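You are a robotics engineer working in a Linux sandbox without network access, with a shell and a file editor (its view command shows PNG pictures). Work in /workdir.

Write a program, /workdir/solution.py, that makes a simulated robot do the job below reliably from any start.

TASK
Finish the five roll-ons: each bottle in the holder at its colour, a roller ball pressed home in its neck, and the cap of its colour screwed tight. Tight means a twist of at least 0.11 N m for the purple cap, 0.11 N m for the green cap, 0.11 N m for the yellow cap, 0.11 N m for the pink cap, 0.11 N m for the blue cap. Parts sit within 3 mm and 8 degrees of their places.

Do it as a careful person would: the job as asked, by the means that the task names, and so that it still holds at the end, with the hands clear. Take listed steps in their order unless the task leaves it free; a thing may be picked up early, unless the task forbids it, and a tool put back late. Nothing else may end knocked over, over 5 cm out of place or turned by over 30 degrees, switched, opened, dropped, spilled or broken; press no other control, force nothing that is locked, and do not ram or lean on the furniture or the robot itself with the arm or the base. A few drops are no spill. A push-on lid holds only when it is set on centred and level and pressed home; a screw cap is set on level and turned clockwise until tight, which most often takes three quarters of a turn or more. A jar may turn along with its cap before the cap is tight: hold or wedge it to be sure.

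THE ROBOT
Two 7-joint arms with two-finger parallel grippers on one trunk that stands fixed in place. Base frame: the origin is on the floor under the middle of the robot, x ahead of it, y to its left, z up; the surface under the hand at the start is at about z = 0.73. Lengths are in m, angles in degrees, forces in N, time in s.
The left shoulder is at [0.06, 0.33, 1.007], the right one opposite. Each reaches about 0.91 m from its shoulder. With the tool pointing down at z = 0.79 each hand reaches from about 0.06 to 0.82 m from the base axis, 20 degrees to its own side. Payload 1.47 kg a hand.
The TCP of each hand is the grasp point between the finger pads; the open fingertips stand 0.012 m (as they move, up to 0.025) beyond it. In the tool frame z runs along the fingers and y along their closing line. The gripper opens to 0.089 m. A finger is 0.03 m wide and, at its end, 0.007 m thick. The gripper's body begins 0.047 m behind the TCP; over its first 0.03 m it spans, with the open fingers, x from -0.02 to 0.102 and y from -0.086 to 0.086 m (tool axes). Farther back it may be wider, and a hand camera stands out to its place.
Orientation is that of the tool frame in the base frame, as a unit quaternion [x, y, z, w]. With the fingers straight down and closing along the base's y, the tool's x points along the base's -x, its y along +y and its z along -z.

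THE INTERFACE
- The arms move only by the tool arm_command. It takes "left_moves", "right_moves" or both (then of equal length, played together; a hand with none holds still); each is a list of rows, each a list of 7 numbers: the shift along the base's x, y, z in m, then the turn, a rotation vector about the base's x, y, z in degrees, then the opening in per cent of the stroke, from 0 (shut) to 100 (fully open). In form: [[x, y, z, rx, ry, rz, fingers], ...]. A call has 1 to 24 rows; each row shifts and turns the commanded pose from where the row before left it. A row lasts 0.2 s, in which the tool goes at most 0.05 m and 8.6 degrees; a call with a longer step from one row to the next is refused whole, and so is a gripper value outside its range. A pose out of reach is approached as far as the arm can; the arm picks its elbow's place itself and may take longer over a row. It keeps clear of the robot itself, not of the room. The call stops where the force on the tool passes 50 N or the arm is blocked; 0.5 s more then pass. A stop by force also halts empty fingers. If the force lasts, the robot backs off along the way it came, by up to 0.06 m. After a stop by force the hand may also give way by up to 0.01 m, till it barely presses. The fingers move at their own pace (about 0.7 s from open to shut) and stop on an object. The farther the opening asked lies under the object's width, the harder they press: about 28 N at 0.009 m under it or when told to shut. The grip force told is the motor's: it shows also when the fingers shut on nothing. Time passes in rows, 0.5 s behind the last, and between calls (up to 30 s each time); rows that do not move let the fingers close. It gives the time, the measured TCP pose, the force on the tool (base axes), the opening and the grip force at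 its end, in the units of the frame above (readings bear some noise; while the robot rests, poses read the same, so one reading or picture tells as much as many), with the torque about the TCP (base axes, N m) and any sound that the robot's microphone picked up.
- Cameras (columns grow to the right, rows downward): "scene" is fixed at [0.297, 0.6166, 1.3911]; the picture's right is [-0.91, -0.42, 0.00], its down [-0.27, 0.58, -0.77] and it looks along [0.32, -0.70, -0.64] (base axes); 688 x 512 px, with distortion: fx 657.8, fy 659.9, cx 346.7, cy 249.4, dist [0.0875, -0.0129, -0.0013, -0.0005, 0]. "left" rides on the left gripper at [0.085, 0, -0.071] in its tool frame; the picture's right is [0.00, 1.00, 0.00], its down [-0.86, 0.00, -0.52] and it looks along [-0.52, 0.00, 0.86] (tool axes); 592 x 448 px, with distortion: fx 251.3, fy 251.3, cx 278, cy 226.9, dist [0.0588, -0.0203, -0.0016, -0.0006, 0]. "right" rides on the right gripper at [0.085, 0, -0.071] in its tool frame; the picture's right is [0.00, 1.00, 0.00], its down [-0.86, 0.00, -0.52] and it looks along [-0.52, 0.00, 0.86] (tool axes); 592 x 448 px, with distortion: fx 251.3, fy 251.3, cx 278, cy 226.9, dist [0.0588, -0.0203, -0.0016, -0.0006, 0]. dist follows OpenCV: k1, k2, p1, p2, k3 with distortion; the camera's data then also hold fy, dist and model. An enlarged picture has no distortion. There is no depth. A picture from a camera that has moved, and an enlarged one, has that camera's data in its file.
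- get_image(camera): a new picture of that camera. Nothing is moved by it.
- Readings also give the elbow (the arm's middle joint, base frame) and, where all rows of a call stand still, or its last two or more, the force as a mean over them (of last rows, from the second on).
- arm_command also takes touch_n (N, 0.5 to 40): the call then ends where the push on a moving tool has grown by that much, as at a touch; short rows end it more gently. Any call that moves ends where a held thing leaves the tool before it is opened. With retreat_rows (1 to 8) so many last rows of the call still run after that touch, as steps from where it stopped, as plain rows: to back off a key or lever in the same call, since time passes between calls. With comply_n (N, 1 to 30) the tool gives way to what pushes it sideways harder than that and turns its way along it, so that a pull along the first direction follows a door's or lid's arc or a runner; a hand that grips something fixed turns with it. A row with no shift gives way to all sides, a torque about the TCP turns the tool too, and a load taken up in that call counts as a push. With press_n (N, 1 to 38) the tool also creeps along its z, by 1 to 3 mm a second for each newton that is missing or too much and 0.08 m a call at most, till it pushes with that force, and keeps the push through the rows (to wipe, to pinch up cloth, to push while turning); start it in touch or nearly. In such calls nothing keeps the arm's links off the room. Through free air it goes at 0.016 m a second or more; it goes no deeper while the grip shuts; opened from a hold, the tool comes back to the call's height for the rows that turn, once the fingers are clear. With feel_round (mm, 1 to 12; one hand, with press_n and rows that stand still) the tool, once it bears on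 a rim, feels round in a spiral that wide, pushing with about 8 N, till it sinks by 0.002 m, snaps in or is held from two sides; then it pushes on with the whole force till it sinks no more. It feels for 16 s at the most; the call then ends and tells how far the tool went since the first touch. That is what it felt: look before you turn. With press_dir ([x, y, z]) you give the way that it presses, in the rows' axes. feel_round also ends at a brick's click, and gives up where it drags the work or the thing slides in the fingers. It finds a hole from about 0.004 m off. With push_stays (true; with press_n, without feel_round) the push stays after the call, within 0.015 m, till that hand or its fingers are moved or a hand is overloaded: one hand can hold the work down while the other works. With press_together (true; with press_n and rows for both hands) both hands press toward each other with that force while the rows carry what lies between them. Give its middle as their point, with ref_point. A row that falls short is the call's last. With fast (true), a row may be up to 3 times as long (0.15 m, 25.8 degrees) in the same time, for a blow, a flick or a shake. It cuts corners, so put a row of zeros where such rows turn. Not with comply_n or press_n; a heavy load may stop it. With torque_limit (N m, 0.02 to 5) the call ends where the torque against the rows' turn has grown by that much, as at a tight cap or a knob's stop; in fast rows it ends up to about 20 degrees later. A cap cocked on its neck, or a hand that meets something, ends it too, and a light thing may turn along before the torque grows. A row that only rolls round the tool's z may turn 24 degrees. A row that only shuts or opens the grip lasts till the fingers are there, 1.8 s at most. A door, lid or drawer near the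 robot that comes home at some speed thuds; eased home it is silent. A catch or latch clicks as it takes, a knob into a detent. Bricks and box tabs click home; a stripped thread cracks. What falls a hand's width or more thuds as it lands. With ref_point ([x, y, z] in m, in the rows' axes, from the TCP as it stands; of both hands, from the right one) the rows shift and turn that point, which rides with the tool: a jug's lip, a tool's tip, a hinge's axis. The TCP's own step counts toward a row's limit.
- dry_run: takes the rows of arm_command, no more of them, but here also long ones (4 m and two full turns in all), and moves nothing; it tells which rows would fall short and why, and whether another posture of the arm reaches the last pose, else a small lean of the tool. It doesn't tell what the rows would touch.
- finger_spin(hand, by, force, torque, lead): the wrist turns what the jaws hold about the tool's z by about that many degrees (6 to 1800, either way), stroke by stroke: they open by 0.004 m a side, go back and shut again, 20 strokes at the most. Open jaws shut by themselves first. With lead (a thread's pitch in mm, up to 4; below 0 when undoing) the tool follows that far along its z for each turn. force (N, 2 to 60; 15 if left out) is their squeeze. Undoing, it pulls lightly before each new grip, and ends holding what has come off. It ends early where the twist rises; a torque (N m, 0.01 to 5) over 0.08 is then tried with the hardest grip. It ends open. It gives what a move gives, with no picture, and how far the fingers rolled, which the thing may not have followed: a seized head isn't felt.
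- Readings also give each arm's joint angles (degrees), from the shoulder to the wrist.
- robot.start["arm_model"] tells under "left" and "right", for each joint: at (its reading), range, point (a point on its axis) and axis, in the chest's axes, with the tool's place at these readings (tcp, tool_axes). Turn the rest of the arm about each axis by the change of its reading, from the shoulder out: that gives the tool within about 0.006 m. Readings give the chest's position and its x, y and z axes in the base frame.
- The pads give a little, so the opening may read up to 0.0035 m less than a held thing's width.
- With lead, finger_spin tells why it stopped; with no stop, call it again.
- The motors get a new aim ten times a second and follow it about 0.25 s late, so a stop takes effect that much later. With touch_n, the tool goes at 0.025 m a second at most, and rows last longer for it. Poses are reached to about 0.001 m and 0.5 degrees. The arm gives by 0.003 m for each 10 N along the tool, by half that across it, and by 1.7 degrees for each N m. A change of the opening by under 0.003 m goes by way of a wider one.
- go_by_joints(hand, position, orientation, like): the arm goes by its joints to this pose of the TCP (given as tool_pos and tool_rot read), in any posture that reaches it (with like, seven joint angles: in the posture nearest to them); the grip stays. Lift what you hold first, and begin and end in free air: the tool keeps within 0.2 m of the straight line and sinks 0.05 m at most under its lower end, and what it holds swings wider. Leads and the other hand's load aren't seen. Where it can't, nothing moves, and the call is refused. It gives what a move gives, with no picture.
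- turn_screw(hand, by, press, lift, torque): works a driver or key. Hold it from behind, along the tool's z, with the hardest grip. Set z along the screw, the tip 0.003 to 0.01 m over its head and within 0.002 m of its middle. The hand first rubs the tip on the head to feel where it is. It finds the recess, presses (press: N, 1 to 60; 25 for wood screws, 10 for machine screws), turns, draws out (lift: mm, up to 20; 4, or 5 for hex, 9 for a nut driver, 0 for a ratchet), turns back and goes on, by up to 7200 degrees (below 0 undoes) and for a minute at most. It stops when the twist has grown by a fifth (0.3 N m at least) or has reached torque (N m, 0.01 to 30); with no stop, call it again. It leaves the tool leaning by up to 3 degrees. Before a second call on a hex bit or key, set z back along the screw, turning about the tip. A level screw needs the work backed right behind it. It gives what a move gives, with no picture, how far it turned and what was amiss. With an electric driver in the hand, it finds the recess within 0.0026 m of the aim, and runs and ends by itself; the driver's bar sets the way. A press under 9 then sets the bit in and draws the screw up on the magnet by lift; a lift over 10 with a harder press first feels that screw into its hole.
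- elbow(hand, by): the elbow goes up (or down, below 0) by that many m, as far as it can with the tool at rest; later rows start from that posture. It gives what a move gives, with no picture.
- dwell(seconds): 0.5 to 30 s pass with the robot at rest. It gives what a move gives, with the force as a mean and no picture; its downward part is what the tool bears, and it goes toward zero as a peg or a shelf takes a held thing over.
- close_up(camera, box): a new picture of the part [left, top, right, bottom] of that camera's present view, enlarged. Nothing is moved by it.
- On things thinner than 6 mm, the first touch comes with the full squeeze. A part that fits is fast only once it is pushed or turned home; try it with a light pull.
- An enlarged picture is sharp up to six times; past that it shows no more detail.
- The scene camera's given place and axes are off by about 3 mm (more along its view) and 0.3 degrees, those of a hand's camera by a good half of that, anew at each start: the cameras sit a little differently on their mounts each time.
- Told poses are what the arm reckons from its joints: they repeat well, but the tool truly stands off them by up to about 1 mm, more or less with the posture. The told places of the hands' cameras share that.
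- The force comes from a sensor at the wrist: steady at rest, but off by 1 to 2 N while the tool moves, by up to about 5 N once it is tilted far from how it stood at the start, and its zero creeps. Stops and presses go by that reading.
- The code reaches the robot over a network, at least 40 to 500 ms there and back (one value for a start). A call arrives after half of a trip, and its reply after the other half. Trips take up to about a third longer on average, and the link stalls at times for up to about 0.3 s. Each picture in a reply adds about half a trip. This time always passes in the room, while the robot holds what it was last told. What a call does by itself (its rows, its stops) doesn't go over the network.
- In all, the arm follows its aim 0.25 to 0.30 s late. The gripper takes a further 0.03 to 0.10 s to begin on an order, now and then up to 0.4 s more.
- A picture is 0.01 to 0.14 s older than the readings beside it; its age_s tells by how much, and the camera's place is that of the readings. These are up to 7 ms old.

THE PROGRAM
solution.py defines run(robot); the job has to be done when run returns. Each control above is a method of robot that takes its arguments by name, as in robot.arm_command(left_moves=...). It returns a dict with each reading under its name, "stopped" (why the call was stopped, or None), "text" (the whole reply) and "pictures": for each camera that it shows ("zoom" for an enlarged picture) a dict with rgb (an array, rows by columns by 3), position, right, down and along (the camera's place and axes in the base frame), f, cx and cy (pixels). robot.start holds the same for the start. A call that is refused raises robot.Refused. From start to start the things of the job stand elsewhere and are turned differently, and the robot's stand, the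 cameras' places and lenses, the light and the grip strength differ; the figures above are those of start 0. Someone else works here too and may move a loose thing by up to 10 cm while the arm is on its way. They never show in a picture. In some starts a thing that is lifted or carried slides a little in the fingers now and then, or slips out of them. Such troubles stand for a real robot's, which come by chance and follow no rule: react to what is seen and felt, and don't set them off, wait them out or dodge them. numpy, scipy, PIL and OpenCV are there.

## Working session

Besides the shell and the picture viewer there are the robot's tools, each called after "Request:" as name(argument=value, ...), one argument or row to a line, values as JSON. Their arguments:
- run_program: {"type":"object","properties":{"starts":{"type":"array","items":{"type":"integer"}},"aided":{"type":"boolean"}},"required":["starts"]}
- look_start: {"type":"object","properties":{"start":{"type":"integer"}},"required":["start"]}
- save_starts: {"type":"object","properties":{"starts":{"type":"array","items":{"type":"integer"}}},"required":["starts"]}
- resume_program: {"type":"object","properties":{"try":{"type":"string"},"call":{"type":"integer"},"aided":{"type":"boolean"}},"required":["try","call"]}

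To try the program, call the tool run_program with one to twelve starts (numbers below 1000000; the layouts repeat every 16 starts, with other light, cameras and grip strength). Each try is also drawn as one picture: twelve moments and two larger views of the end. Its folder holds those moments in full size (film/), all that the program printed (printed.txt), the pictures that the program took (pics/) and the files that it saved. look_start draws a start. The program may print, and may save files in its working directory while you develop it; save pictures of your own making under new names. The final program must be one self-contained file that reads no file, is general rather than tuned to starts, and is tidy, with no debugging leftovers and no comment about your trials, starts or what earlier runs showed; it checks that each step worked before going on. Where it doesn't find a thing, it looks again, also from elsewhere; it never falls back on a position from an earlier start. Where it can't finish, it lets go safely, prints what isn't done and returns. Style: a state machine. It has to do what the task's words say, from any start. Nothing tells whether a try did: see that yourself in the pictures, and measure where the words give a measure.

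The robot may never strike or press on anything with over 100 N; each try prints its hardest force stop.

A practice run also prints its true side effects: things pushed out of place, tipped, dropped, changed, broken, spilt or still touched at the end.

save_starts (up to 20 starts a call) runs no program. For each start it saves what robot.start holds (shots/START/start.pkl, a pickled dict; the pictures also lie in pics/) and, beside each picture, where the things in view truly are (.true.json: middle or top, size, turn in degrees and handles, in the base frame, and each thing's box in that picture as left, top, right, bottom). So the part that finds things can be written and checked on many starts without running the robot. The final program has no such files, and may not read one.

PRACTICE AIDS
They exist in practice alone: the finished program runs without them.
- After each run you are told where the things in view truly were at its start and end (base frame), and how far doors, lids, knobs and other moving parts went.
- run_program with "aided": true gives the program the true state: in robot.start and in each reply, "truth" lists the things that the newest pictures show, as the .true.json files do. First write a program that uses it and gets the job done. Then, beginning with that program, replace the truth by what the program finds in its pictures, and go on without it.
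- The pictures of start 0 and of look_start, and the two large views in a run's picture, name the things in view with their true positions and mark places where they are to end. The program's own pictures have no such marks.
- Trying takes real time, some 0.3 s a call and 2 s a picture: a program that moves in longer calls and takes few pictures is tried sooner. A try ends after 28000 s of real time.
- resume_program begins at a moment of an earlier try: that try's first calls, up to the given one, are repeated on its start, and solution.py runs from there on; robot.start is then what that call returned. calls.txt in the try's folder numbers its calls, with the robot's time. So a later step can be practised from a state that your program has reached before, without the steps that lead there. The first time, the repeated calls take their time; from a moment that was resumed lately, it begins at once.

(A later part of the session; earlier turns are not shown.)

```bash
cd /workdir; cat dev/s1_*.py dev/s2_*.py dev/s3_*.py
```

```text
"""Finishes five roll-ons: bottles into the holder, roller balls pressed home, caps screwed tight.

The hand cameras find everything by fitting known shapes to the outlines in their pictures.
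A state machine (class Job) then works through the parts: it looks at each one again just
before taking it, looks at it in the fingers before setting it down, and checks the result.
Lengths are in m, angles in degrees, forces in N; places are in the robot's base frame.
"""
import copy
import itertools
import re
from collections import Counter
from dataclasses import dataclass
from functools import cache, cached_property

import cv2
import numpy as np
from scipy import ndimage
from scipy.spatial.transform import Rotation

# ---------------------------------------------------------------------------- shapes

TABLE = 0.73
UP = np.array([0.0, 0.0, 1.0])
HANDS = ("left", "right")
SIDE = {"left": 1, "right": -1}
KINDS = ("bottle", "ball", "cap")  # in the order in which they go together
COLOURS = ("purple", "green", "yellow", "pink", "blue")

HOLDER_SIZE = (0.304, 0.0795, 0.032)
POCKET_PITCH = 0.058
POCKET_FLOOR = 0.012
PATCH_SIZE = (0.036, 0.015)  # the colour mark beside each pocket
PATCH_Y = -0.028
RACK_SIZE = (0.218, 0.043, 0.016)
RACK_PITCH = 0.042

LENGTH = {"bottle": 0.072, "ball": 0.026, "cap": 0.035}
WIDTH = {"bottle": 0.030, "ball": 0.015, "cap": 0.026}  # where the fingers hold it
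BALL_STEM = 0.009
LABEL = ((-0.01226, 0.01226), (0.0218, 0.054))  # on each of a bottle's sides


class Trouble(Exception):
    """A step did not work."""


def turn(axis, degrees):
    c, s = np.cos(np.radians(degrees)), np.sin(np.radians(degrees))
    return np.array({"y": [[c, 0, s], [0, 1, 0], [-s, 0, c]], "z": [[c, -s, 0], [s, c, 0], [0, 0, 1]]}[axis])


def wrap(degrees, period=360):
    return (degrees + period / 2) % period - period / 2


def heading(vector):
    return float(np.degrees(np.arctan2(vector[1], vector[0])))


def gap(a, b):
    """Distance between two places as seen from above."""
    return float(np.hypot(a[0] - b[0], a[1] - b[1]))


def ramp(value, zero, one):
    return np.clip((value - zero) / (one - zero), 0, 1)


def box(xs, ys, zs):
    return np.array(list(itertools.product(xs, ys, zs)), float)


def block(size):
    return box((-size[0] / 2, size[0] / 2), (-size[1] / 2, size[1] / 2), (0, size[2]))


def lathe(*profile, corner=0.0, count=32):
    """Corners of a solid of (radius, height) rings; with a corner, of rounded squares."""
    angle = (np.arange(count) + 0.5) * 2 * np.pi / count
    round_ = np.c_[np.cos(angle), np.sin(angle)]
    return np.vstack([np.c_[r * round_ + corner * np.sign(round_), np.full(count, z)]
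                      for r, z in profile])


# Each shape is a list of convex pieces, with its origin under the middle of its base.
SHAPES = {
    "bottle": [lathe((0.0007, 0), (0.003, 0.0022), (0.003, 0.056), (0.0024, 0.0567), corner=0.0117),
               lathe((0.0105, 0.0567), (0.0105, 0.068), (0.0092, 0.072))],
    "ball": [lathe((0.0052, 0), (0.0062, 0.0012), (0.0062, 0.0092)),
             lathe((0.0088, 0.0092), (0.0088, 0.0102)),
             lathe((0.00755, 0.0102), (0.00755, 0.0202), (0.0039, 0.0245), (0.0015, 0.0258))],
    "cap": [lathe((0.0123, 0), (0.01295, 0.0006), (0.01295, 0.033), (0.0116, 0.035))],
    "holder": [block(HOLDER_SIZE)],
    "rack": [block(RACK_SIZE)],
}


class Thing:
    """A shape at a pose. Its own z runs from its base to its top.

    The holder's colour is the list of its marks, in the order of its pockets.
    """

    def __init__(self, kind, colour, p, R=np.eye(3), sunk=0.0):
        self.kind, self.colour = kind, colour
        self.p, self.R = np.array(p, float), R
        self.sunk = sunk  # how much of its length is hidden in a hole
        self.score = 0.0  # how well its outline matched the pictures, 0 to 1

    def __str__(self):
        return f"{self.colour or 'roller'} {self.kind}"

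    def at(self, p, R=None):
        return Thing(self.kind, self.colour, p, self.R if R is None else R, self.sunk)

    def world(self, local):
        return np.asarray(local) @ self.R.T + self.p

    def local(self, points):
        return (np.asarray(points) - self.p) @ self.R

    @property
    def pieces(self):
        return [self.world(piece) for piece in SHAPES[self.kind]]

    @property
    def middle(self):
        return self.world([0, 0, LENGTH.get(self.kind, 0) / 2])

    @property
    def axis(self):
        return self.R[:, 2]

    @property
    def yaw(self):
        return heading(self.axis if self.lying else self.R[:, 1]) - (0 if self.lying else 90)

    @property
    def upright(self):
        return self.axis[2] > 0.9

    @property
    def lying(self):
        return abs(self.axis[2]) < 0.5


def standing(kind, colour, xy, floor, yaw=0.0, sunk=0.0):
    return Thing(kind, colour, [xy[0], xy[1], floor], turn("z", yaw), sunk)


def resting(kind, colour, xy, floor, yaw, pitch):
    """A part with its middle over xy, pitched from upright toward yaw, touching the floor."""
    thing = Thing(kind, colour, np.zeros(3), turn("z", yaw) @ turn("y", pitch))
    thing.p = np.r_[np.asarray(xy[:2]) - thing.middle[:2], floor - np.vstack(thing.pieces)[:, 2].min()]
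    return thing


def pocket(holder, colour):
    """The middle of the floor of this colour's pocket."""
    return holder.world([(holder.colour.index(colour) - 2) * POCKET_PITCH, 0, POCKET_FLOOR])


def patch(index):
    """The corners of a pocket's colour mark, in the holder's own frame."""
    return block((*PATCH_SIZE, 0))[::2] + [(index - 2) * POCKET_PITCH, PATCH_Y, HOLDER_SIZE[2]]


# The hand, in the tool frame.
STROKE = 0.0888
CAMERA_AT = np.array([0.085, 0.0, -0.0705])
CAMERA_AXES = np.array([[0, 1, 0], [-0.856, 0, -0.517], [-0.517, 0, 0.856]])


def fingertip(opening):
    """How far the fingertips stand beyond the TCP: the fingers swing on links."""
    return float(np.interp(opening, (0, 0.015, 0.025, 0.04, 0.053, 0.0708, STROKE),
                           (0.0245, 0.0251, 0.0252, 0.024, 0.0224, 0.0186, 0.0124)))


def pad(half, corner, ys, tip):
    """A finger's end: a plate with two rounded corners."""
    angle = np.radians(np.arange(0, 91, 22.5))
    rim = [(half, tip - 0.04), *zip(half - corner * (1 - np.cos(angle)), tip - corner * (1 - np.sin(angle)))]
    return np.vstack([box((-x, x), ys, (z,)) for x, z in rim])


def finger_pieces(opening):
    y, tip = opening / 2, fingertip(opening)
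    link_y = np.interp(opening, (0, 0.018, 0.04, STROKE), (0.052, 0.060, 0.070, 0.086))
    link_z = np.interp(opening, (0, 0.018, 0.04, STROKE), (-0.040, -0.043, -0.049, -0.069))
    finger = [pad(0.016, 0.0042, (y, y + 0.007), tip),
              box((-0.008, 0.008), (y + 0.007, y + 0.014), (tip - 0.045, tip - 0.008)),
              box((-0.014, 0.014), (y, y + 0.018), (tip - 0.05, tip - 0.034)),
              np.vstack([box((-0.011, 0.011), (y + 0.004, y + 0.02), (tip - 0.04,)),
                         box((-0.011, 0.011), (link_y,), (link_z, link_z - 0.012)),
                         box((-0.011, 0.011), (0.012,), (-0.055,))])]
    return finger + [piece * (1, -1, 1) for piece in finger]


# Rubber and metal of the wide open fingers' ends, as they stand out in the hand camera's picture.
SHAPES["pads"] = [piece * (1, side, 1) for side in (1, -1) for piece in (
    pad(0.0146, 0.0028, (0.0445, 0.0465), 0.0110), pad(0.016, 0.0042, (0.0465, 0.0514), 0.0124))]

BODY_PIECES = [
    np.vstack([box((-0.021, 0.027), (-0.051, 0.051), (-0.05,)),
               box((-0.037, 0.037), (-0.051, 0.051), (-0.155,))]),
    box((-0.056, -0.032), (-0.017, 0.017), (-0.122, -0.08)),
    np.vstack([box((0.094,), (-0.014, 0.014), (-0.064,)), box((0.108,), (-0.014, 0.014), (-0.087,)),
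               box((0.072,), (-0.014, 0.014), (-0.077,)), box((0.035,), (-0.014, 0.014), (-0.125,)),
               box((0.087,), (-0.014, 0.014), (-0.102,))]),
    box((-0.04, 0.04), (-0.04, 0.04), (-0.155, -0.25)),
]


# ---------------------------------------------------------------------------- pictures

# Hues as (log red/green, log blue/green), taken relative to the table's colour.
HUES = {"purple": (0.47, 1.0), "green": (-0.85, -0.6), "yellow": (0.07, -1.2),
        "pink": (0.43, 0.41), "blue": (-0.52, 0.88)}


class View:
    """A picture without distortion, with its camera's pose and maps of what each pixel shows."""

    def __init__(self, picture, origin, table_rgb):
        self.origin = origin
        self.axes = np.array([picture[name] for name in ("right", "down", "along")], float)
        self.focal = np.array([picture["f"], picture.get("fy", picture["f"])], float)
        self.centre = np.array([picture["cx"], picture["cy"]], float)
        self.rgb = np.asarray(picture["rgb"], np.float32)
        self.clear = np.ones(self.rgb.shape[:2], np.float32)  # 0 where the hand is in the way
        if "dist" in picture:
            matrix = np.eye(3)
            matrix[[0, 1], [0, 1]], matrix[:2, 2] = self.focal, self.centre
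            self.rgb, self.clear = (cv2.undistort(image, matrix, np.array(picture["dist"], float))
                                    for image in (self.rgb, self.clear))
            self.clear = np.floor(self.clear + 1e-3)
        self.table_rgb = table_rgb
        self.maps = {}

    def depth(self, points):
        return (points - self.origin) @ self.axes[2]

    def project(self, points):
        seen = (points - self.origin) @ self.axes.T
        return seen[..., :2] / np.maximum(seen[..., 2:], 0.005) * self.focal + self.centre

    def scale(self, point):
        """Pixels to the metre at that point."""
        return self.focal[0] / max(self.depth(point), 0.02)

    @staticmethod
    def read(image, pixels):
        flat = np.asarray(pixels, np.float32).reshape(-1, 2)
        rows = np.pad(flat, ((0, -len(flat) % 1024), (0, 0))).reshape(-1, 1024, 2)
        if not len(flat):
            return np.zeros(pixels.shape[:-1] + image.shape[2:], np.float32)
        values = cv2.remap(image, rows, None, cv2.INTER_LINEAR).reshape(-1, *image.shape[2:])
        return values[:len(flat)].reshape(pixels.shape[:-1] + image.shape[2:])

    def shows(self, point):
        return self.read(self.clear, self.project(np.asarray(point))) > 0.9

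    def cover(self, pieces, margin=0):
        """Mask of the pixels that these convex pieces cover."""
        mask = np.zeros(self.clear.shape, np.uint8)
        for piece in pieces:
            if self.depth(piece).max() > 0.01:
                corners = np.clip(self.project(piece), -8000, 8000).round().astype(np.int32)
                cv2.fillConvexPoly(mask, cv2.convexHull(corners), 1)
        if margin > 0:
            mask = cv2.distanceTransform(1 - mask, cv2.DIST_L2, 3) <= margin
        return mask > 0

    def hide(self, pieces, margin):
        self.clear = self.clear * ~self.cover(pieces, margin)

    def without(self, things):
        """This view with these things masked out."""
        view = copy.copy(self)
        view.hide([piece for thing in things for piece in thing.pieces], self.focal[0] * 0.008)
        return view

    @cached_property
    def tones(self):
        """Per pixel: log red/green, log blue/green and log brightness, relative to the table.

        The table's hue is taken from nearby, as sunlight and lamps tint it unevenly.
        """
        logs = np.log((cv2.GaussianBlur(self.rgb, (0, 0), 0.8) + 3) / (self.table_rgb + 3))
        logs = logs.astype(np.float32)
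        red, blue, light = logs[..., 0] - logs[..., 1], logs[..., 2] - logs[..., 1], logs.mean(2)
        bare = (self.bare_table(red, blue, light) * self.clear).astype(np.float32)
        small = cv2.resize(np.dstack([red * bare, blue * bare, bare]), None, fx=1 / 8, fy=1 / 8,
                           interpolation=cv2.INTER_AREA)
        small = cv2.GaussianBlur(small, (0, 0), self.focal[0] / 120)
        tint = cv2.resize(small[..., :2] / (small[..., 2:] + 0.02), red.shape[::-1])
        return red - tint[..., 0], blue - tint[..., 1], light

    @staticmethod
    def bare_table(red, blue, light):
        pale, warm = 0.83 * blue - 0.55 * red, 0.83 * red + 0.55 * blue
        return (ramp(pale, 0.10, 0.06) * ramp(pale, -0.17, -0.11) * ramp(abs(warm), 0.08, 0.045)
                * ramp(light, -1.4, -1.1))

    @cached_property
    def contrast(self):
        """The picture with its hues stressed, for finding edges to a part of a pixel."""
        red, green, blue = cv2.split(cv2.GaussianBlur(self.rgb / self.table_rgb, (0, 0), 1.0))
        return np.dstack([2 * (red - green), 2 * (blue - green), green]).astype(np.float32)

    def map(self, name):
        """How much each pixel looks like a colour, a kind of thing or the bare table, 0 to 1."""
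        if name not in self.maps:
            self.maps[name] = self.classify(name).astype(np.float32)
        return self.maps[name]

    def classify(self, name):
        red, blue, light = self.tones
        pale, warm = 0.83 * blue - 0.55 * red, 0.83 * red + 0.55 * blue
        if name in HUES:
            hue = np.array(HUES[name]) / np.dot(HUES[name], HUES[name])
            along, across = red * hue[0] + blue * hue[1], blue * hue[0] - red * hue[1]
            like = ramp(along, 0.3, 0.6) * ramp(abs(across) / np.maximum(along, 0.3), 0.36, 0.2)
            rosy = ramp(red - 0.68 * blue, -0.03, 0.03)
            return like * {"pink": rosy, "purple": 1 - rosy}.get(name, 1)
        if name == "colour":
            return np.max([self.map(colour) for colour in COLOURS], axis=0)
        if name == "white":
            return ramp(pale, 0.02, 0.12) * ramp(abs(warm), 0.14, 0.07) * ramp(light, -1.3, -0.9)
        if name == "table":
            return self.bare_table(red, blue, light)
        if name == "brown":
            return ramp(warm, 0.025, 0.08) * ramp(light, 0.3, 0.0) * (1 - self.map("colour"))
        if name == "black":
            return ramp(light - 3 * np.clip(pale, 0, 0.15), -0.75, -1.1)
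        if name == "glass":
            return np.maximum(self.map("brown") * ramp(light, -0.4, -0.8), ramp(light, -1.1, -1.5))
        return np.maximum(self.map("glass"), self.map(name.split()[0]))  # "<colour> bottle"


def table_colour(views):
    """The colour of the table, which fills most of the survey pictures."""
    spots = box(np.linspace(0.32, 0.76, 23), np.linspace(-0.4, 0.4, 41), (TABLE,))
    return np.median(np.vstack([view.read(view.rgb, view.project(spots[view.shows(spots)]))
                                for view in views]), axis=0)


# ---------------------------------------------------------------------------- fitting shapes

def outline(pieces, thing, view, count):
    """Points on the outline of these pieces: in the base frame, and their normals in the picture."""
    hulls = []
    for piece in map(thing.world, pieces):
        pixels = view.project(piece)
        order = cv2.convexHull(pixels.astype(np.float32), returnPoints=False).ravel()
        side = np.roll(pixels[order], -1, axis=0) - pixels[order]
        length = np.hypot(*side.T) + 1e-9
        hulls.append((piece[order], pixels[order], length, side[:, ::-1] * (1, -1) / length[:, None]))
    spacing = max(hull[2].sum() for hull in hulls) / count
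    points, normals = [], []
    for hull in hulls:
        corners, _, length, normal = hull
        ends = np.cumsum(length)
        along = np.arange(min(spacing, ends[-1]) / 2, ends[-1], spacing)
        index = np.searchsorted(ends, along)
        share = ((along - ends[index]) / length[index] + 1)[:, None]
        spots = corners[index] * (1 - share) + np.roll(corners, -1, axis=0)[index] * share
        pixels, outside = view.project(spots), np.ones(len(spots), bool)
        for other in hulls:
            if other is not hull:
                outside &= (pixels @ other[3].T - (other[1] * other[3]).sum(1)).max(1) > 0
        points.append(spots[outside])
        normals.append(normal[index][outside])
    return np.vstack(points), np.vstack(normals)


def features(thing, view):
    """What outlines the thing shows in this view: (pieces, the map they stand out in, samples)."""
    if thing.kind == "holder":
        return [(SHAPES["holder"], "white", 100)] + [
            ([patch(index)], colour, 30) for index, colour in enumerate(thing.colour)]
    if thing.kind == "pads":
        return [(SHAPES["pads"][:2], "black", 150), (SHAPES["pads"][2:], "black", 150)]
    pieces = [np.maximum(piece, (-1, -1, thing.sunk)) for piece in SHAPES[thing.kind]]
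    if thing.kind != "bottle":
        return [(pieces, {"ball": "white", "rack": "brown"}.get(thing.kind, thing.colour), 70)]
    found = [(pieces, thing.colour + " bottle", 80)]
    eye = thing.local(view.origin) - (0, 0, np.mean(LABEL[1]))
    for quarter in range(4):
        face = turn("z", 90 * quarter)
        if eye @ face[:, 0] - WIDTH["bottle"] / 2 > 0.25 * np.linalg.norm(eye):
            found.append(([box((WIDTH["bottle"] / 2,), *LABEL) @ face.T], thing.colour, 30))
    return found


def trace(thing, view, reach):
    """Yields each visible outline, with pixels along lines across it out to reach either side."""
    if view.depth(thing.middle) < 0.03:
        return
    for pieces, name, count in features(thing, view):
        points, normals = outline(pieces, thing, view, count)
        step = np.maximum(reach * view.focal[0] / np.maximum(view.depth(points), 0.03), 3) / 8
        lines = (view.project(points)[:, None]
                 + normals[:, None] * (step[:, None] * np.arange(-10, 11))[..., None])
        seen = view.read(view.clear, lines[:, (6, 10, 14)]).min(1) > 0.9
        if seen.any():
            yield name, points[seen], normals[seen], step[seen], lines[seen], seen.mean()


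def find_edges(view, name, lines, sharp):
    """Where along each line the edge lies, in steps from its middle, and how sure that is."""
    likeness, clear = view.read(view.map(name), lines), view.read(view.clear, lines)
    drop = (likeness[:, :-4] + likeness[:, 1:-3] - likeness[:, 3:-1] - likeness[:, 4:]) / 2
    drop = np.maximum(drop, 0) * np.minimum(clear[:, :-4], clear[:, 4:])
    sure, offsets = drop.max(1), np.arange(-8, 9)
    if sharp:
        colours = view.read(view.contrast, lines)
        sure = ramp(likeness[:, :7].mean(1) - likeness[:, -7:].mean(1), 0.05, 0.5) * clear.min(1)
        drop = np.linalg.norm(colours[:, 3:-1] - colours[:, 1:-3], axis=2)
    peak = (drop * np.exp(-offsets ** 2 / 128)).argmax(1)
    top = np.take_along_axis(drop, peak[:, None], 1)
    crest = np.maximum(drop - 0.6 * top, 0) * (abs(np.arange(17) - peak[:, None]) <= 4)
    return (crest @ offsets) / (crest.sum(1) + 1e-9), sure


def slide(direction, spread):
    return np.r_[direction, 0, 0, 0] * spread


def pivot(axis, spread):
    return np.r_[0, 0, 0, axis] * np.radians(spread)


def fit(thing, views, freedoms, reaches, sharp=False):
    """Moves the thing within its freedoms till its outlines lie on the edges in the pictures.

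    A freedom is a slide or a pivot, as long as the thing may plausibly be off that way.
    """
    freedoms = np.array(freedoms)
    amounts = np.zeros(len(freedoms))
    for reach in reaches:
        rows, misses, weights = [], [], []
        for view in views:
            for name, points, normals, step, lines, _ in trace(thing, view, reach):
                offset, sure = find_edges(view, name, lines, sharp)
                moves = freedoms[:, None, :3] + np.cross(freedoms[:, None, 3:], points - thing.middle)
                pixels = (view.project(points + 1e-3 * moves) - lines[:, 10]) * 1e3
                rows.append((pixels * normals).sum(2).T / step[:, None])
                misses.append(offset)
                weights.append(sure)
        if not rows:
            break
        rows, misses, weights = np.vstack(rows), np.concatenate(misses), np.concatenate(weights)
        change = np.zeros(len(freedoms))
        for tolerance in (8, 4, 2.5, 2):
            trusted = rows.T * (weights / (1 + ((misses - rows @ change) / tolerance) ** 2) ** 2 / 16)
            change = np.linalg.solve(trusted @ rows + np.eye(len(freedoms)), trusted @ misses - amounts)
        amounts += change
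        twist = change @ freedoms
        spin = Rotation.from_rotvec(twist[3:]).as_matrix()
        thing = thing.at(thing.middle + twist[:3] + spin @ (thing.p - thing.middle), spin @ thing.R)
    thing.score = match(thing, views)
    return thing


def match(thing, views, reach=0.002):
    """How well the thing's outlines agree with the pictures, 0 to 1."""
    total = count = 0.0
    for view in views:
        for name, _, _, _, lines, _ in trace(thing, view, reach):
            likeness = view.read(view.map(name), lines[:, (3, 5, 15, 17)])
            total += (likeness[:, :2].mean(1) - likeness[:, 2:].mean(1)).sum()
            count += len(lines)
    return total / max(count, 40)


def on_floor(thing):
    """The freedoms of a thing that rests on a level surface."""
    level = [slide((1, 0, 0), 0.02), slide((0, 1, 0), 0.02)]
    round_ = thing.kind in ("ball", "cap") and not thing.lying
    return level if round_ else level + [pivot(UP, 30)]


def camera_error(view, p, R):
    """How far the hand camera sits from its nominal place, told by the open fingers in a picture."""
    pads = Thing("pads", None, p, R)
    view.hide([pads.world(box((-0.015,), (-0.2, 0.2), (-0.06, -0.012)))], 0)
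    freedoms = [slide(axis, 0.003) for axis in R.T]
    guesses = [fit(pads.at(p + R @ (shift, 0, -shift)), [view], freedoms, (0.005, 0.003, 0.002, 0.0015))
               for shift in (-0.003, 0, 0.003)]
    pads = fit(max(guesses, key=lambda guess: guess.score), [view], freedoms, (0.001, 0.001), sharp=True)
    return (p - pads.p) @ R, pads.score
```

```bash
cd /workdir; cat dev/s4_*.py dev/s5_*.py
```

```text
# ---------------------------------------------------------------------------- finding things

CELL = 0.002
GRID_X, GRID_Y = np.arange(0.2, 1.0, CELL), np.arange(-0.6, 0.66, CELL)
GRID = np.dstack(np.meshgrid(GRID_X, GRID_Y, indexing="ij"))
NEAR_EDGE = 0.26  # nothing is looked for closer to the robot than this
BOARD_SLOPE = 2.0
LYING_PITCH = {"bottle": 90, "ball": 97, "cap": 90}
GOOD_MATCH = {"bottle": 0.33, "ball": 0.45, "cap": 0.5, "holder": 0.3, "rack": 0.3}


def cell(points):
    index = np.round((np.asarray(points)[..., :2] - (GRID_X[0], GRID_Y[0])) / CELL).astype(int)
    return np.clip(index[..., 0], 0, len(GRID_X) - 1), np.clip(index[..., 1], 0, len(GRID_Y) - 1)


def heights(things):
    """For each cell of the grid, the height of the table or of the highest of these things."""
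    result = np.full(GRID.shape[:2], TABLE, np.float32)
    for piece in sorted((p for thing in things for p in thing.pieces), key=lambda p: p[:, 2].max()):
        corners = ((piece[:, 1::-1] - (GRID_Y[0], GRID_X[0])) / CELL * 16).round().astype(np.int32)
        cv2.fillConvexPoly(result, cv2.convexHull(corners), float(piece[:, 2].max()), shift=4)
    return result


def votes(views, name, level):
    """For each cell, how much the pictures agree that it holds this class at that height."""
    points = np.dstack([GRID, np.broadcast_to(level, GRID.shape[:2])]).astype(np.float32)
    total, weight = np.zeros(GRID.shape[:2], np.float32), 1e-3
    for view in views:
        pixels = view.project(points)
        seen = view.read(view.clear, pixels) / np.maximum(view.depth(points), 0.05)
        total, weight = total + seen * view.read(view.map(name), pixels), weight + seen
    return (total / weight).astype(np.float32)


def blur(image, radius):
    return cv2.GaussianBlur(image, (0, 0), radius / CELL)


def peaks(image, count, least):
    found = np.argwhere((image >= cv2.dilate(image, np.ones((11, 11)))) & (image > least))
    found = found[np.argsort(-image[tuple(found.T)])][:count]
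    return [GRID[i, j] for i, j in found]


def best_placement(terms):
    """The place and yaw at which a pattern of (map, offset) terms sums highest."""
    best = (-np.inf, None, None)
    for yaw in range(0, 360, 3):
        total = 0
        for image, offset in terms:
            steps = np.round(turn("z", yaw)[:2, :2] @ offset / (2 * CELL)).astype(int)
            total = total + np.roll(image[::2, ::2], -steps, (0, 1))
        if total.max() > best[0]:
            best = (total.max(), GRID[::2, ::2][np.unravel_index(total.argmax(), total.shape)], yaw)
    return best[1:]


def find_holder(views):
    top = TABLE + HOLDER_SIZE[2]
    marks, body = blur(votes(views, "colour", top), 0.004), blur(votes(views, "white", top), 0.004)
    along = (np.arange(5) - 2) * POCKET_PITCH
    xy, yaw = best_placement([(marks, (x, PATCH_Y)) for x in along]
                             + [(0.5 * body, (x, -PATCH_Y)) for x in along]
                             + [(-0.5 * body, (x, y)) for x in along[::2] for y in (-0.05, 0.05)])
    holder = standing("holder", None, xy, TABLE, yaw)
    spots = cell(holder.world([patch(index).mean(0) for index in range(5)]))
    reading = np.array([blur(votes(views, colour, top), 0.004)[spots] for colour in COLOURS])
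    order = max(itertools.permutations(range(5)), key=lambda order: reading[order, range(5)].sum())
    holder.colour = [COLOURS[index] for index in order]
    holder = fit(holder, views, on_floor(holder), (0.01, 0.006, 0.004))
    return holder if holder.score > GOOD_MATCH["holder"] else None


def find_rack(views):
    wood = blur(votes(views, "brown", TABLE + RACK_SIZE[2]), 0.004)
    along = (np.arange(6) - 2.5) * 0.04
    xy, yaw = best_placement([(wood, (x, y)) for x in along for y in (-0.01, 0.01)]
                             + [(-wood, (x, y)) for x in along for y in (-0.033, 0.033)]
                             + [(-2 * wood, (x, 0)) for x in (-0.122, 0.122)])
    rack = standing("rack", None, xy, TABLE, yaw)
    rack = fit(rack, views, on_floor(rack), (0.01, 0.006, 0.004))
    return rack if rack.score > GOOD_MATCH["rack"] else None


def likely_places(kind, colour, views, floor):
    """A map that is high where such a part may be, whichever way up."""
    if kind == "ball":
        white = votes(views, "white", floor + 0.009)
        return blur(white, 0.004) - 1.5 * blur(white, 0.014)
    if kind == "cap":
        return blur(votes(views, colour, floor + 0.013), 0.006)
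    label = blur(votes(views, colour, floor + 0.015) + votes(views, colour, floor + 0.025), 0.005)
    glass = blur(votes(views, "glass", floor + 0.008) + votes(views, "glass", floor + 0.05), 0.008)
    return np.sqrt(label * glass * blur(votes(views, colour + " bottle", floor + 0.015), 0.008)) / 2


def settle(kind, colour, xy, views, floor, rack):
    """The pose, standing or lying, in which such a part near xy best explains the pictures."""
    level = float(floor[cell(xy)])
    views = [view for view in views if view.shows(np.r_[xy, level + 0.01])]
    views = sorted(views, key=lambda view: -view.scale(np.r_[xy, level]))[:4]
    sunk = 0.0
    if kind == "ball" and rack is not None:
        holes = rack.world(box((np.arange(5) - 2) * RACK_PITCH, (0,), (0,)))
        sunk = BALL_STEM * (min(gap(hole, xy) for hole in holes) < 0.009)

    def best(guesses):
        return max((fit(guess, views, on_floor(guess), (0.008, 0.005, 0.003)) for guess in guesses),
                   key=lambda thing: thing.score)

    yaws = (0, 30, 60) if kind == "bottle" else (0,)
    thing = best(standing(kind, colour, xy, level - sunk, yaw, sunk) for yaw in yaws)
    lying = best(resting(kind, colour, xy, level, yaw, LYING_PITCH[kind]) for yaw in range(0, 360, 45))
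    return lying if lying.score > thing.score + 0.02 else thing


def strangers(views, things):
    """Heights of whatever else stands about: the space that no picture shows to be empty."""
    empty = []
    for view in views:
        known = view.cover([piece for thing in things for piece in thing.pieces], 4)
        bare = (cv2.blur(view.map("table"), (3, 3)) > 0.6) | known
        bare = cv2.morphologyEx(bare.astype(np.uint8), cv2.MORPH_OPEN, np.ones((7, 7)))
        _, labels, stats, _ = cv2.connectedComponentsWithStats(bare, connectivity=4)
        empty.append((bare * (stats[labels, cv2.CC_STAT_AREA] > 600) * view.clear).astype(np.float32))
    coarse = GRID[::2, ::2]
    result, solid = np.full(coarse.shape[:2], TABLE, np.float32), coarse[..., 0] > NEAR_EDGE
    for z in TABLE + np.arange(0.004, 0.27, 0.008):
        points = np.c_[coarse[solid], np.full(solid.sum(), z)]
        seen = np.max([view.read(image, view.project(points)) for view, image in zip(views, empty)], axis=0)
        solid[solid] = seen < 0.9
        result[solid] = z + 0.004
    result = cv2.resize(result, GRID.shape[1::-1], interpolation=cv2.INTER_NEAREST)

    # The instruction boards at the back lean away, which pictures from the front cannot show.
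    tall = ((result > TABLE + 0.1) & (GRID[..., 0] > 0.7)).astype(np.uint8)
    board = np.maximum.accumulate(cv2.morphologyEx(tall, cv2.MORPH_OPEN, np.ones((9, 41))), axis=0)
    board = cv2.dilate(board, np.ones((5, 5))) > 0
    slope = TABLE + 0.01 + BOARD_SLOPE * CELL * np.cumsum(board, axis=0)
    return np.where(board, np.minimum(slope, TABLE + 0.27), result).astype(np.float32)


def shiny_top(ball, view):
    """Whether a close picture shows the mirroring steel ball on this white part."""
    centre = ball.world((0, 0, 0.022))
    spots = centre + box(*[np.linspace(-0.003, 0.003, 9)] * 2, (0,)) @ view.axes
    light = view.read(view.tones[2], view.project(spots))
    return ball.lying or np.ptp(np.percentile(light, (5, 95))) > 0.3


def find_parts(views, wanted, holder, rack, seated, not_balls):
    """Looks for the wanted (kind, colour) parts all over the table."""
    floor = heights([thing for thing in (holder, rack) if thing])
    taken = cv2.dilate((heights(seated) > TABLE).astype(np.uint8), np.ones((7, 7))) > 0
    zone = (GRID[..., 0] > NEAR_EDGE) & (GRID[..., 0] < 0.93) & ~taken
    parts = []
    for kind, colour in dict.fromkeys(wanted):
        count = wanted.count((kind, colour))
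        spots = peaks(likely_places(kind, colour, views, floor) * zone, 2 * count + 2, 0.1)
        guesses = [settle(kind, colour, xy, views, floor, rack) for xy in spots]
        for guess in sorted(guesses, key=lambda guess: -guess.score):
            others = [part.middle for part in parts if part.kind == kind]
            others += not_balls if kind == "ball" else []
            if count and guess.score > GOOD_MATCH[kind] and all(gap(guess.middle, p) > 0.012 for p in others):
                parts.append(guess)
                count -= 1
    return parts


# ---------------------------------------------------------------------------- planning

UPPER_ARM, FOREARM, WRIST_BACK, WRIST_OFFSET = 0.2977, 0.3511, 0.2468, 0.076
SHOULDER = {hand: np.array([0.06, 0.33 * SIDE[hand], 1.007]) for hand in HANDS}
CRUISE = TABLE + 0.122  # the fingers and their load travel above this, clear of every part
TILTS = (0, 8, 16, 24, 31, 37)


@cache
def hand_corners(opening):
    return np.vstack(finger_pieces(opening) + BODY_PIECES)


@dataclass
class Pose:
    """A pose of the tool with its closing line level.

    At yaw 0 the hand camera faces ahead; the tilt leans the fingers toward the camera's side.
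    """
    p: np.ndarray
    yaw: float
    tilt: float

    @cached_property
    def R(self):
        return turn("z", self.yaw) @ turn("y", -self.tilt) @ np.diag([1.0, -1.0, -1.0])

    def shifted(self, shift):
        return Pose(self.p + shift, self.yaw, self.tilt)

    def near(self, other, distance, angle):
        return (np.linalg.norm(self.p - other.p) < distance and abs(wrap(self.yaw - other.yaw)) < angle
                and abs(self.tilt - other.tilt) < max(angle / 4, 1))

    def toward(self, other, share):
        return Pose(self.p + share * (other.p - self.p), self.yaw + share * (other.yaw - self.yaw),
                    self.tilt + share * (other.tilt - self.tilt))

    def steps(self, other, step, turn_step=8.2):
        """Poses on the straight way to the other one."""
        angle = np.hypot(other.yaw - self.yaw, other.tilt - self.tilt)
        count = int(max(np.linalg.norm(other.p - self.p) / step, angle / turn_step) + 1)
        return [self.toward(other, (index + 1) / count) for index in range(count)]

    def world(self, local):
        return local @ self.R.T + self.p

    def take(self, thing):
        """The thing in the tool frame."""
        return thing.at((thing.p - self.p) @ self.R, self.R.T @ thing.R)

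    def hold(self, held):
        """The held thing in the base frame."""
        return held.at(self.world(held.p), self.R @ held.R)

    def cruising(self, opening, held=None):
        """This pose at the height for travelling."""
        points = np.vstack([hand_corners(opening), *(held.pieces if held else [])])
        return self.shifted(UP * (CRUISE - self.world(points)[:, 2].min()))

    def unwound(self, hand):
        """This pose with the yaw that the wrist reaches without winding up."""
        ahead = heading(self.p - WRIST_BACK * self.R[:, 2] - SHOULDER[hand])
        return Pose(self.p, ahead + wrap(self.yaw - ahead), self.tilt)


def pinching(point, yaw, tilt, width):
    """The pose whose fingertips, shut to that width, end at that point."""
    pose = Pose(np.asarray(point, float), yaw, tilt)
    return pose.shifted(-pose.R[:, 2] * fingertip(width))


def strain(hand, pose):
    """A cost for how awkward the pose is for the arm; infinite where it is out of reach."""
    along = pose.R[:, 2]
    wrist = pose.p - WRIST_BACK * along - SHOULDER[hand]
    twist = abs(wrap(pose.yaw - heading(wrist)))
    aside = wrist - (wrist @ along) * along
    wrist = wrist - WRIST_OFFSET * aside / np.linalg.norm(aside)
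    span = np.linalg.norm(wrist)
    if not 0.2 < span < 0.638 or twist > 125:
        return np.inf
    droop = np.degrees(np.arccos((FOREARM ** 2 + span ** 2 - UPPER_ARM ** 2) / (2 * FOREARM * span))
                       - np.arcsin(wrist[2] / span))
    forearm, side, above = (turn("z", heading(wrist)) @ turn("y", droop)).T
    bend = np.degrees(np.arccos(along @ forearm))
    swivel = abs(heading((-along @ above, along @ side)))
    if bend < 14 or swivel > 110:
        return np.inf
    return (3 * ramp(span, 0.605, 0.638) ** 2 + 2 * ramp(bend, 30, 14) ** 2
            + (twist / 110) ** 2 + (swivel / 90) ** 2)


def scatter(pieces, spacing):
    """Points all through these convex pieces."""
    share = np.linspace(0, 1, 17)[:, None, None, None]
    points = np.vstack([(piece[:, None] * share + piece * (1 - share)).reshape(-1, 3) for piece in pieces])
    points = points[np.unique(np.round(points / spacing), axis=0, return_index=True)[1]]
    return np.vstack([points, *pieces])


@cache
def hand_points(*openings):
    """Points of the hand at these openings, and the room that each one is to be given."""
    fingers = [finger_pieces(opening) for opening in openings]
    ends = scatter([pieces[index] for pieces in fingers for index in (0, 1, 4, 5)], 0.005)
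    links = scatter([pieces[index] for pieces in fingers for index in (2, 3, 6, 7)], 0.008)
    body = scatter(BODY_PIECES, 0.014)
    margins = np.repeat((0.0005, 0.003, 0.008), (len(ends), len(links), len(body)))
    return np.vstack([ends, links, body]), margins


class Room:
    """The free room over the table: at each level, the distance to whatever is higher."""
    LEVELS = TABLE + np.r_[np.arange(0, 0.12, 0.002), np.arange(0.12, 0.29, 0.01)]

    def __init__(self, height):
        free = (cv2.distanceTransform((height < level + 2e-4).astype(np.uint8), cv2.DIST_L2, 5)
                for level in self.LEVELS)
        self.millimetres = np.array([(np.minimum(cells, 100) * CELL * 1000).astype(np.uint8) for cells in free])

    def clearance(self, pose, *openings):
        points, margins = hand_points(*openings)
        points = pose.world(points)
        level = np.searchsorted(self.LEVELS, points[:, 2] - margins) - 1
        if level.min() < 0:
            return -1.0
        return float((self.millimetres[(level, *cell(points))] / 1000 - CELL / 2 - margins).min())

    def cost(self, hand, pose, width, opening):
        """How hard it is to come straight down to this pose and to shut or open the fingers there."""
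        clearance = self.clearance(pose, width, opening)
        if clearance <= 0:
            return np.inf
        return max(strain(hand, pose), strain(hand, pose.cruising(opening))) + 4 * ramp(clearance, 0.012, 0) ** 2

    def easiest(self, hand, poses, width, *spares):
        """Cost, pose and opening of the best of these poses; each further spare opening costs more."""
        best = (np.inf, None, None)
        for least, pose in sorted(((strain(hand, pose), pose) for pose in poses), key=lambda pair: pair[0]):
            for extra, spare in enumerate(spares):
                if least + extra < best[0]:
                    opening = round(width + spare, 4)
                    cost = self.cost(hand, pose, width, opening) + extra
                    best = (cost, pose, opening) if cost < best[0] else best
        return best

    def free_spots(self):
        """Places on the table in front of the robot, the roomiest first."""
        middle = (abs(GRID[..., 0] - 0.5) < 0.14) & (abs(GRID[..., 1]) < 0.32)
        room = np.minimum(self.millimetres[0] / 1000, 0.14) * middle
        spots = []
        while len(spots) < 8 and room.max() > 0.035:
            spots.append(np.r_[GRID[np.unravel_index(room.argmax(), room.shape)], TABLE])
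            room[np.hypot(*np.moveaxis(GRID - spots[-1][:2], 2, 0)) < 0.07] = 0
        return spots


def finger_dip(tilt):
    """How far a tilted finger's corner hangs below the middle of its end."""
    return 0.0118 * abs(np.sin(np.radians(tilt))) + 0.0042 * (1 - np.cos(np.radians(tilt)))


# How far along a part, from its base, the fingertips end when it stands and when it is to be stood up.
GRIP_AT = {"bottle": 0.037, "ball": 0.0118, "cap": 0.014}
RIGHTING_AT = {"bottle": 0.034, "ball": 0.013, "cap": 0.016}
RIGHTING_TILT = {"bottle": 50, "ball": 59, "cap": 52}


def grip_yaws(part):
    return part.yaw + np.arange(0, 360, 90) if part.kind == "bottle" else np.arange(0, 360, 15)


def upright_grips(part, tilt):
    height = max(GRIP_AT[part.kind] + 0.003 * np.tan(np.radians(tilt)), part.sunk + finger_dip(tilt) + 0.002)
    if height > GRIP_AT[part.kind] + 0.005:
        return []
    return [pinching(part.world((0, 0, height)), yaw, tilt, WIDTH[part.kind]) for yaw in grip_yaws(part)]


def lying_grip(part, along, yaw, tilt):
    """The pose whose fingers' ends cross the lying part's axis that far from its base."""
    floor = np.vstack(part.pieces)[:, 2].min()
    point = part.world((0, 0, along))
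    rise = max(floor + finger_dip(tilt) + 0.002, point[2] - 0.007) - point[2]
    ahead = rise / np.tan(np.radians(tilt)) if abs(tilt) > 40 else 0
    return pinching(point + turn("z", yaw) @ (ahead, 0, rise), yaw, tilt, WIDTH[part.kind])


def moving_grips(part):
    """Grips that carry a lying part as it lies."""
    middle = 0.4 * LENGTH[part.kind] if part.kind == "bottle" else LENGTH[part.kind] / 2
    return [lying_grip(part, middle + shift, part.yaw + half, tilt)
            for shift in (0, -0.006, 0.006) for half in (0, 180) for tilt in (0, 12, -12, 24, -24)]


def righting_grip(part):
    """The slanting grip from which a lying part can be stood up."""
    return lying_grip(part, RIGHTING_AT[part.kind], part.yaw + 180, RIGHTING_TILT[part.kind])


def standing_tilt(held):
    """The tool's tilt at which the held part stands upright."""
    return float(np.degrees(np.arctan2(held.axis[0], -held.axis[2])))


def placing(held, place, yaw, tilt):
    """The pose that has the held part's lowest point level with the place, and the part over it."""
    pose = Pose(np.zeros(3), yaw, tilt)
    part = pose.hold(held)
    return pose.shifted(place - np.r_[(part.middle if part.lying else part.p)[:2],
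                                      np.vstack(part.pieces)[:, 2].min() if part.lying else part.p[2]])
```

```bash
cd /workdir; cat dev/s6_*.py dev/s7_*.py
```

```text
# ---------------------------------------------------------------------------- the scene

# Heights over a pocket's floor: of each part's base when it is home, and of what it passes on its way there.
HOME = {"bottle": 0.0, "ball": 0.063, "cap": 0.0585}
RIM = {"bottle": 0.020, "ball": 0.072, "cap": 0.089}
SUNK = {"bottle": 0.020, "ball": BALL_STEM, "cap": 0.0}
GRIP_SPARES, RELEASE_SPARE = (0.015, 0.008), 0.010
DETOUR = 15  # the cost of setting a part down on the way


@dataclass
class Plan:
    """Who takes a part how, and where to: into a colour's pocket or, without one, onto the table."""
    cost: float
    hand: str
    part: Thing
    grip: Pose
    opening: float
    release: Pose
    colour: str = None


class Scene:
    """What is known to be where, and the ways to move it."""

    def __init__(self):
        self.holder = self.rack = None
        self.loose = []
        self.filled = dict.fromkeys(COLOURS, 0)  # how many parts each pocket has
        self.not_balls = []  # places of white things that proved to be something else
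        self.barred = []  # hands and poses that did not work
        self.strangers = heights([])
        self.overhead = Room(self.strangers)

    def seat(self, kind, colour):
        """The part as it is to sit at that colour."""
        return Thing(kind, None if kind == "ball" else colour, pocket(self.holder, colour) + UP * HOME[kind],
                     turn("z", self.holder.yaw), SUNK[kind])

    def stack(self, colour):
        return [self.seat(kind, colour) for kind in KINDS[:self.filled[colour]]]

    def seated(self, but=None):
        return [part for colour in COLOURS if colour != but for part in self.stack(colour)]

    @property
    def fixtures(self):
        return [thing for thing in (self.holder, self.rack) if thing]

    def room(self, part=None, colour=None):
        """The room that is left by everything but this part and this colour's stack."""
        things = self.fixtures + self.seated(but=colour) + [other for other in self.loose if other is not part]
        return Room(np.maximum(self.strangers, heights(things)))

    def survey(self, views):
        """Finds everything anew in these pictures of the whole table."""
        holder = find_holder(views)
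        if holder is None:
            raise Trouble("the holder is not to be seen")
        self.holder, self.rack = holder, find_rack(views)
        wanted = [(kind, None if kind == "ball" else colour)
                  for colour in COLOURS for kind in KINDS[self.filled[colour]:]]
        self.loose = find_parts(views, wanted, self.holder, self.rack, self.seated(), self.not_balls)
        self.strangers = strangers(views, self.fixtures + self.seated() + self.loose)
        self.overhead = Room(self.strangers)

    def unblocked(self, thing, views, held=()):
        """The views without the parts that may stand before this one."""
        others = [other for other in self.seated() + self.loose if gap(other.middle, thing.middle) > 0.006]
        return [view.without([*held, *(other for other in others
                                       if view.depth(other.middle) < view.depth(thing.middle))]) for view in views]

    def refit(self, part, views):
        """The loose part as these close pictures show it."""
        views = self.unblocked(part, views)
        part = settle(part.kind, part.colour, part.middle[:2], views, heights(self.fixtures), self.rack)
        return fit(part, views, on_floor(part), (0.0015, 0.001), sharp=True)

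    def changed(self, view, point):
        """Whether the picture shows bare table where something near the point was last seen."""
        spots = [part.middle for part in self.loose] + [pocket(self.holder, colour) for colour in COLOURS]
        patches = [spot + box(*[(-0.003, 0, 0.003)] * 2, (0,)) for spot in spots if gap(spot, point) < 0.17]
        return any(view.shows(spots).all() and view.read(view.map("table"), view.project(spots)).mean() > 0.8
                   for spots in patches)

    def refit_holder(self, views, held=()):
        """Fits the holder to close pictures, with room for the errors of the arm's readings."""
        views = [view.without([*held, *self.seated(), *self.loose]) for view in views]
        holder = standing("holder", self.holder.colour, self.holder.p, TABLE, self.holder.yaw)
        holder = fit(holder, views, on_floor(holder), (0.008, 0.004, 0.002))
        slack = [slide(UP, 0.001), pivot((1, 0, 0), 0.2), pivot((0, 1, 0), 0.2)]
        holder = fit(holder, views, on_floor(holder) + slack, (0.0015, 0.001), sharp=True)
        if holder.score < GOOD_MATCH["holder"]:
            raise Trouble("the holder is not where it was")
        self.holder = holder

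    def refit_seated(self, kind, colour, views, held=(), rise=0.0002):
        """The part in this colour's stack as close pictures show it; it may stand higher by about rise."""
        part = self.seat(kind, colour)
        views = self.unblocked(part, views, [*held, *self.stack(colour)[KINDS.index(kind) + 1:]])
        freedoms = [slide((1, 0, 0), 0.0005), slide((0, 1, 0), 0.0005), slide(UP, rise)]
        freedoms += [pivot(UP, 2)] * (kind == "bottle")
        part = max((fit(part.at(part.p + UP * start), views, freedoms, (0.004, 0.002)) for start in (0, rise)),
                   key=lambda guess: guess.score)
        return fit(part, views, freedoms, (0.0015, 0.001), sharp=True)

    def easiest(self, room, hand, poses, kind, *spares):
        poses = [pose for pose in poses if not any(hand == who and pose.near(barred, 0.02, 20)
                                                   for who, barred in self.barred)]
        return room.easiest(hand, poses, WIDTH[kind], *spares)

    def plans(self, parts, colours):
        """Ways to bring one of these parts home, or at least nearer to that."""
        rooms = cache(lambda colour: self.room(colour=colour))
        deliveries, plans = {}, []
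        for part in parts:
            room = self.room(part)
            if not part.upright:
                plans += self.righting_plans(part, room)
                continue
            for hand, tilt in itertools.product(HANDS, TILTS):
                cost, grip, opening = self.easiest(room, hand, upright_grips(part, tilt), part.kind, *GRIP_SPARES)
                for colour in colours if grip else ():
                    if part.colour in (None, colour):
                        if (hand, tilt, colour) not in deliveries:
                            seat = self.seat(part.kind, colour)
                            poses = [placing(grip.take(part), seat.p, yaw, tilt) for yaw in grip_yaws(seat)]
                            deliveries[hand, tilt, colour] = self.easiest(rooms(colour), hand, poses, part.kind,
                                                                          RELEASE_SPARE)
                        more, release, _ = deliveries[hand, tilt, colour]
                        plans.append(Plan(cost + more + tilt / 20, hand, part, grip, opening, release, colour))
        return [plan for plan in plans if np.isfinite(plan.cost)]

    def relay_plans(self, part):
        """Ways to set an upright part down on a free spot between the hands."""
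        room, plans = self.room(part), []
        spots = [spot for spot in room.free_spots() if gap(spot, part.middle) > 0.06]
        for hand, tilt in itertools.product(HANDS, TILTS):
            cost, grip, opening = self.easiest(room, hand, upright_grips(part, tilt), part.kind, *GRIP_SPARES)
            for spot in spots if grip else ():
                poses = [placing(grip.take(part), spot, yaw, tilt) for yaw in range(0, 360, 30)]
                more, release, _ = self.easiest(room, hand, poses, part.kind, RELEASE_SPARE)
                plans.append(Plan(DETOUR + cost + more + tilt / 20 + 20 * gap(spot, (0.5, 0)),
                                  hand, part, grip, opening, release))
        return [plan for plan in plans if np.isfinite(plan.cost)]

    def righting_plans(self, part, room):
        """Ways to stand a lying part up, or to lay it where that can be done."""
        spots, plans = room.free_spots(), []
        for hand in HANDS:
            held = righting_grip(part).take(part)
            poses = [placing(held, spot, yaw, standing_tilt(held)) for spot in spots for yaw in range(0, 360, 15)]
            standing_cost, stand, _ = self.easiest(room, hand, poses, part.kind, RELEASE_SPARE)
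            cost, grip, opening = self.easiest(room, hand, [righting_grip(part)], part.kind, *GRIP_SPARES)
            plans.append(Plan(DETOUR + cost + standing_cost, hand, part, grip, opening, stand))

            poses = [placing(held, spot, yaw, RIGHTING_TILT[part.kind]) for spot in spots for yaw in range(0, 360, 15)]
            later_cost, later, _ = self.easiest(room, hand, poses, part.kind, GRIP_SPARES[0])
            for mover in HANDS if later else ():
                laid = later.hold(held)
                for grip in moving_grips(part):
                    cost, grip, opening = self.easiest(room, mover, [grip], part.kind, *GRIP_SPARES)
                    if grip:
                        poses = [placing(grip.take(part), np.r_[laid.middle[:2], TABLE],
                                         grip.yaw + laid.yaw - part.yaw, grip.tilt)]
                        more, release, _ = self.easiest(room, mover, poses, part.kind, RELEASE_SPARE)
                        plans.append(Plan(DETOUR + 4 + cost + more + abs(grip.tilt) / 20 + later_cost + standing_cost,
                                          mover, part, grip, opening, release))
        return [plan for plan in plans if np.isfinite(plan.cost)]

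    def over(self, colour, arm):
        """Hand and pose for working straight down on this colour's stack, if possible near the arm's pose."""
        top = self.seat("cap", colour).world((0, 0, GRIP_AT["cap"]))
        options = [(hand, pinching(top, yaw, 0, WIDTH["cap"])) for hand in HANDS for yaw in range(0, 360, 10)]
        return min(options, key=lambda option: strain(option[0], option[1].cruising(0.04)) + strain(*option)
                   + (option[0] != arm.hand) + abs(wrap(option[1].yaw - arm.pose.yaw)) / 200)


# ---------------------------------------------------------------------------- the arms

class Arm:
    """One arm with its gripper and its camera. Moves start from the measured pose."""

    def __init__(self, robot, hand):
        self.robot, self.hand = robot, hand
        self.lens = robot.start["pictures"][hand]
        self.camera_at, self.calibrated = CAMERA_AT, False
        self.table_rgb = None
        self.opening = STROKE
        self.held = None  # the part in the fingers, in the tool frame
        self.read(robot.start)

    def read(self, reply):
        def reading(name):
            return reply[f"{self.hand}_{name}"]

        p = np.array(reading("tool_pos"), float)
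        self.R = Rotation.from_quat(reading("tool_rot")).as_matrix()
        wound = heading(p - SHOULDER[self.hand]) + SIDE[self.hand] * reading("joint angles")[6]
        yaw = wound + wrap(heading(self.R[:, 1]) + 90 - wound)
        along = self.R[:, 2] @ turn("z", yaw)
        self.pose = Pose(p, yaw, heading((-along[2], along[0])))
        self.width = reading("grip_width")
        self.stopped, self.text = reply["stopped"], reply["text"]
        return self.stopped

    @property
    def load(self):
        """The held part, if there is one, in the base frame."""
        return [self.held.at(self.R @ self.held.p + self.pose.p, self.R @ self.held.R)] if self.held else []

    def holds(self, kind):
        return -0.0045 < self.width - WIDTH[kind] < 0.0035

    def row(self, shift=(0, 0, 0), spin=(0, 0, 0)):
        return [*map(float, shift), *map(float, spin), float(100 * self.opening / STROKE)]

    def rows(self, poses, step, turn_step=8.2):
        rows, last, R = [], self.pose, self.R
        for end in poses:
            for pose in last.steps(end, step, turn_step):
                spin = np.degrees(Rotation.from_matrix(pose.R @ R.T).as_rotvec())
                spin *= min(1, 1.04 * turn_step / max(np.linalg.norm(spin), 1e-9))
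                rows.append(self.row(pose.p - last.p, spin))
                last, R = pose, Rotation.from_rotvec(spin, degrees=True).as_matrix() @ R
        return rows

    def play(self, rows, **options):
        """Runs the rows; gives the reason if they were stopped."""
        for first in range(0, len(rows), 24):
            moves = {f"{self.hand}_moves": rows[first:first + 24]}
            if self.read(self.robot.arm_command(**moves, **options)):
                break
        return self.stopped

    def move(self, *poses, step=0.045):
        """Moves through free air, and ends at rest."""
        rows = self.rows(poses, step)
        for _ in range(3):
            if self.play(rows + [self.row()] * 2):
                raise Trouble(f"the {self.hand} arm was stopped on its way: {self.stopped}")
            if self.pose.near(poses[-1], 0.0015, 1.5):
                return
            rows = self.rows(poses[-1:], step)
        raise Trouble(f"the {self.hand} arm does not get to its place")

    def reaches(self, *poses):
        rows = self.rows(poses, 0.2, 40)[:24]
        return "fall short" not in self.robot.dry_run(**{f"{self.hand}_moves": rows})["text"]

    def creep(self, pose, touch, step=0.005):
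        """Goes toward the pose till the push grows by that force; tells whether it did."""
        step = max(step, np.linalg.norm(pose.p - self.pose.p) / 23.5)
        return bool(self.play(self.rows([pose], step), touch_n=touch))

    def grip(self, opening):
        self.opening = opening
        self.play([self.row()] * 2)

    def spin(self, by, **options):
        """Turns what is between the fingers; gives how far they rolled."""
        self.read(self.robot.finger_spin(hand=self.hand, by=by, **options))
        rolled = re.search(r"fingers rolled: *(-?[\d.]+)", self.text)
        return abs(float(rolled.group(1))) if rolled else 0.0

    def view(self, picture, masked=True):
        R = np.array([picture[name] for name in ("right", "down", "along")]).T @ CAMERA_AXES
        view = View(picture, self.pose.p + R @ self.camera_at, self.table_rgb)
        if masked:
            pieces = finger_pieces(self.width) + BODY_PIECES[:1]
            view.hide([piece @ R.T + self.pose.p for piece in pieces], view.focal[0] * 0.015)
        return view

    def look(self):
        return self.view(self.robot.get_image(camera=self.hand)["pictures"][self.hand])

    def zoom(self, point, radius, masked=True):
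        """An enlarged picture that shows that far around the point."""
        seen = CAMERA_AXES @ ((point - self.pose.p) @ self.R - self.camera_at)
        size = np.array(self.lens["rgb"].shape[1::-1])
        half = np.clip(self.lens["f"] * radius / max(seen[2], 0.05), 38, size[1] / 2 - 2) * size / size[1]
        middle = self.lens["f"] * seen[:2] / max(seen[2], 0.05) + (self.lens["cx"], self.lens["cy"])
        middle = np.clip(middle, half, size - half)
        corners = [int(value) for value in (*(middle - half), *(middle + half))]
        return self.view(self.robot.close_up(camera=self.hand, box=corners)["pictures"]["zoom"], masked)

    def examine(self, point, radius):
        """A wide and an enlarged picture, taken at rest."""
        self.read(self.robot.dwell(seconds=0.5))
        return [self.look(), self.zoom(point, radius)]

    def calibrate(self):
        """Finds the camera's true place on the hand, from the open fingers seen against the table."""
        self.grip(STROKE)
        self.table_rgb = table_colour([self.look()])
        view = self.zoom(self.pose.p, 0.047, masked=False)
        error, score = camera_error(view, self.pose.p, view.axes.T @ CAMERA_AXES)
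        if score > 0.65:
            self.camera_at, self.calibrated = CAMERA_AT + error, True

    def refit_held(self, views):
        """Finds how the part sits in the fingers now; it may have slid or swung."""
        (part,), (across, closing, along) = self.load, self.R.T
        freedoms = [slide(across, 0.003), slide(along, 0.003), slide(closing, 0.0004), pivot(closing, 4)]
        guesses = [fit(part.at(part.p - UP * sag), views, freedoms, (0.005, 0.003, 0.002)) for sag in (0, 0.006)]
        part = max(guesses, key=lambda guess: guess.score)
        part = fit(part, views, freedoms, (0.0015, 0.001), sharp=True)
        if part.score > GOOD_MATCH[part.kind]:
            self.held = part.at((part.p - self.pose.p) @ self.R, self.R.T @ part.R)
```

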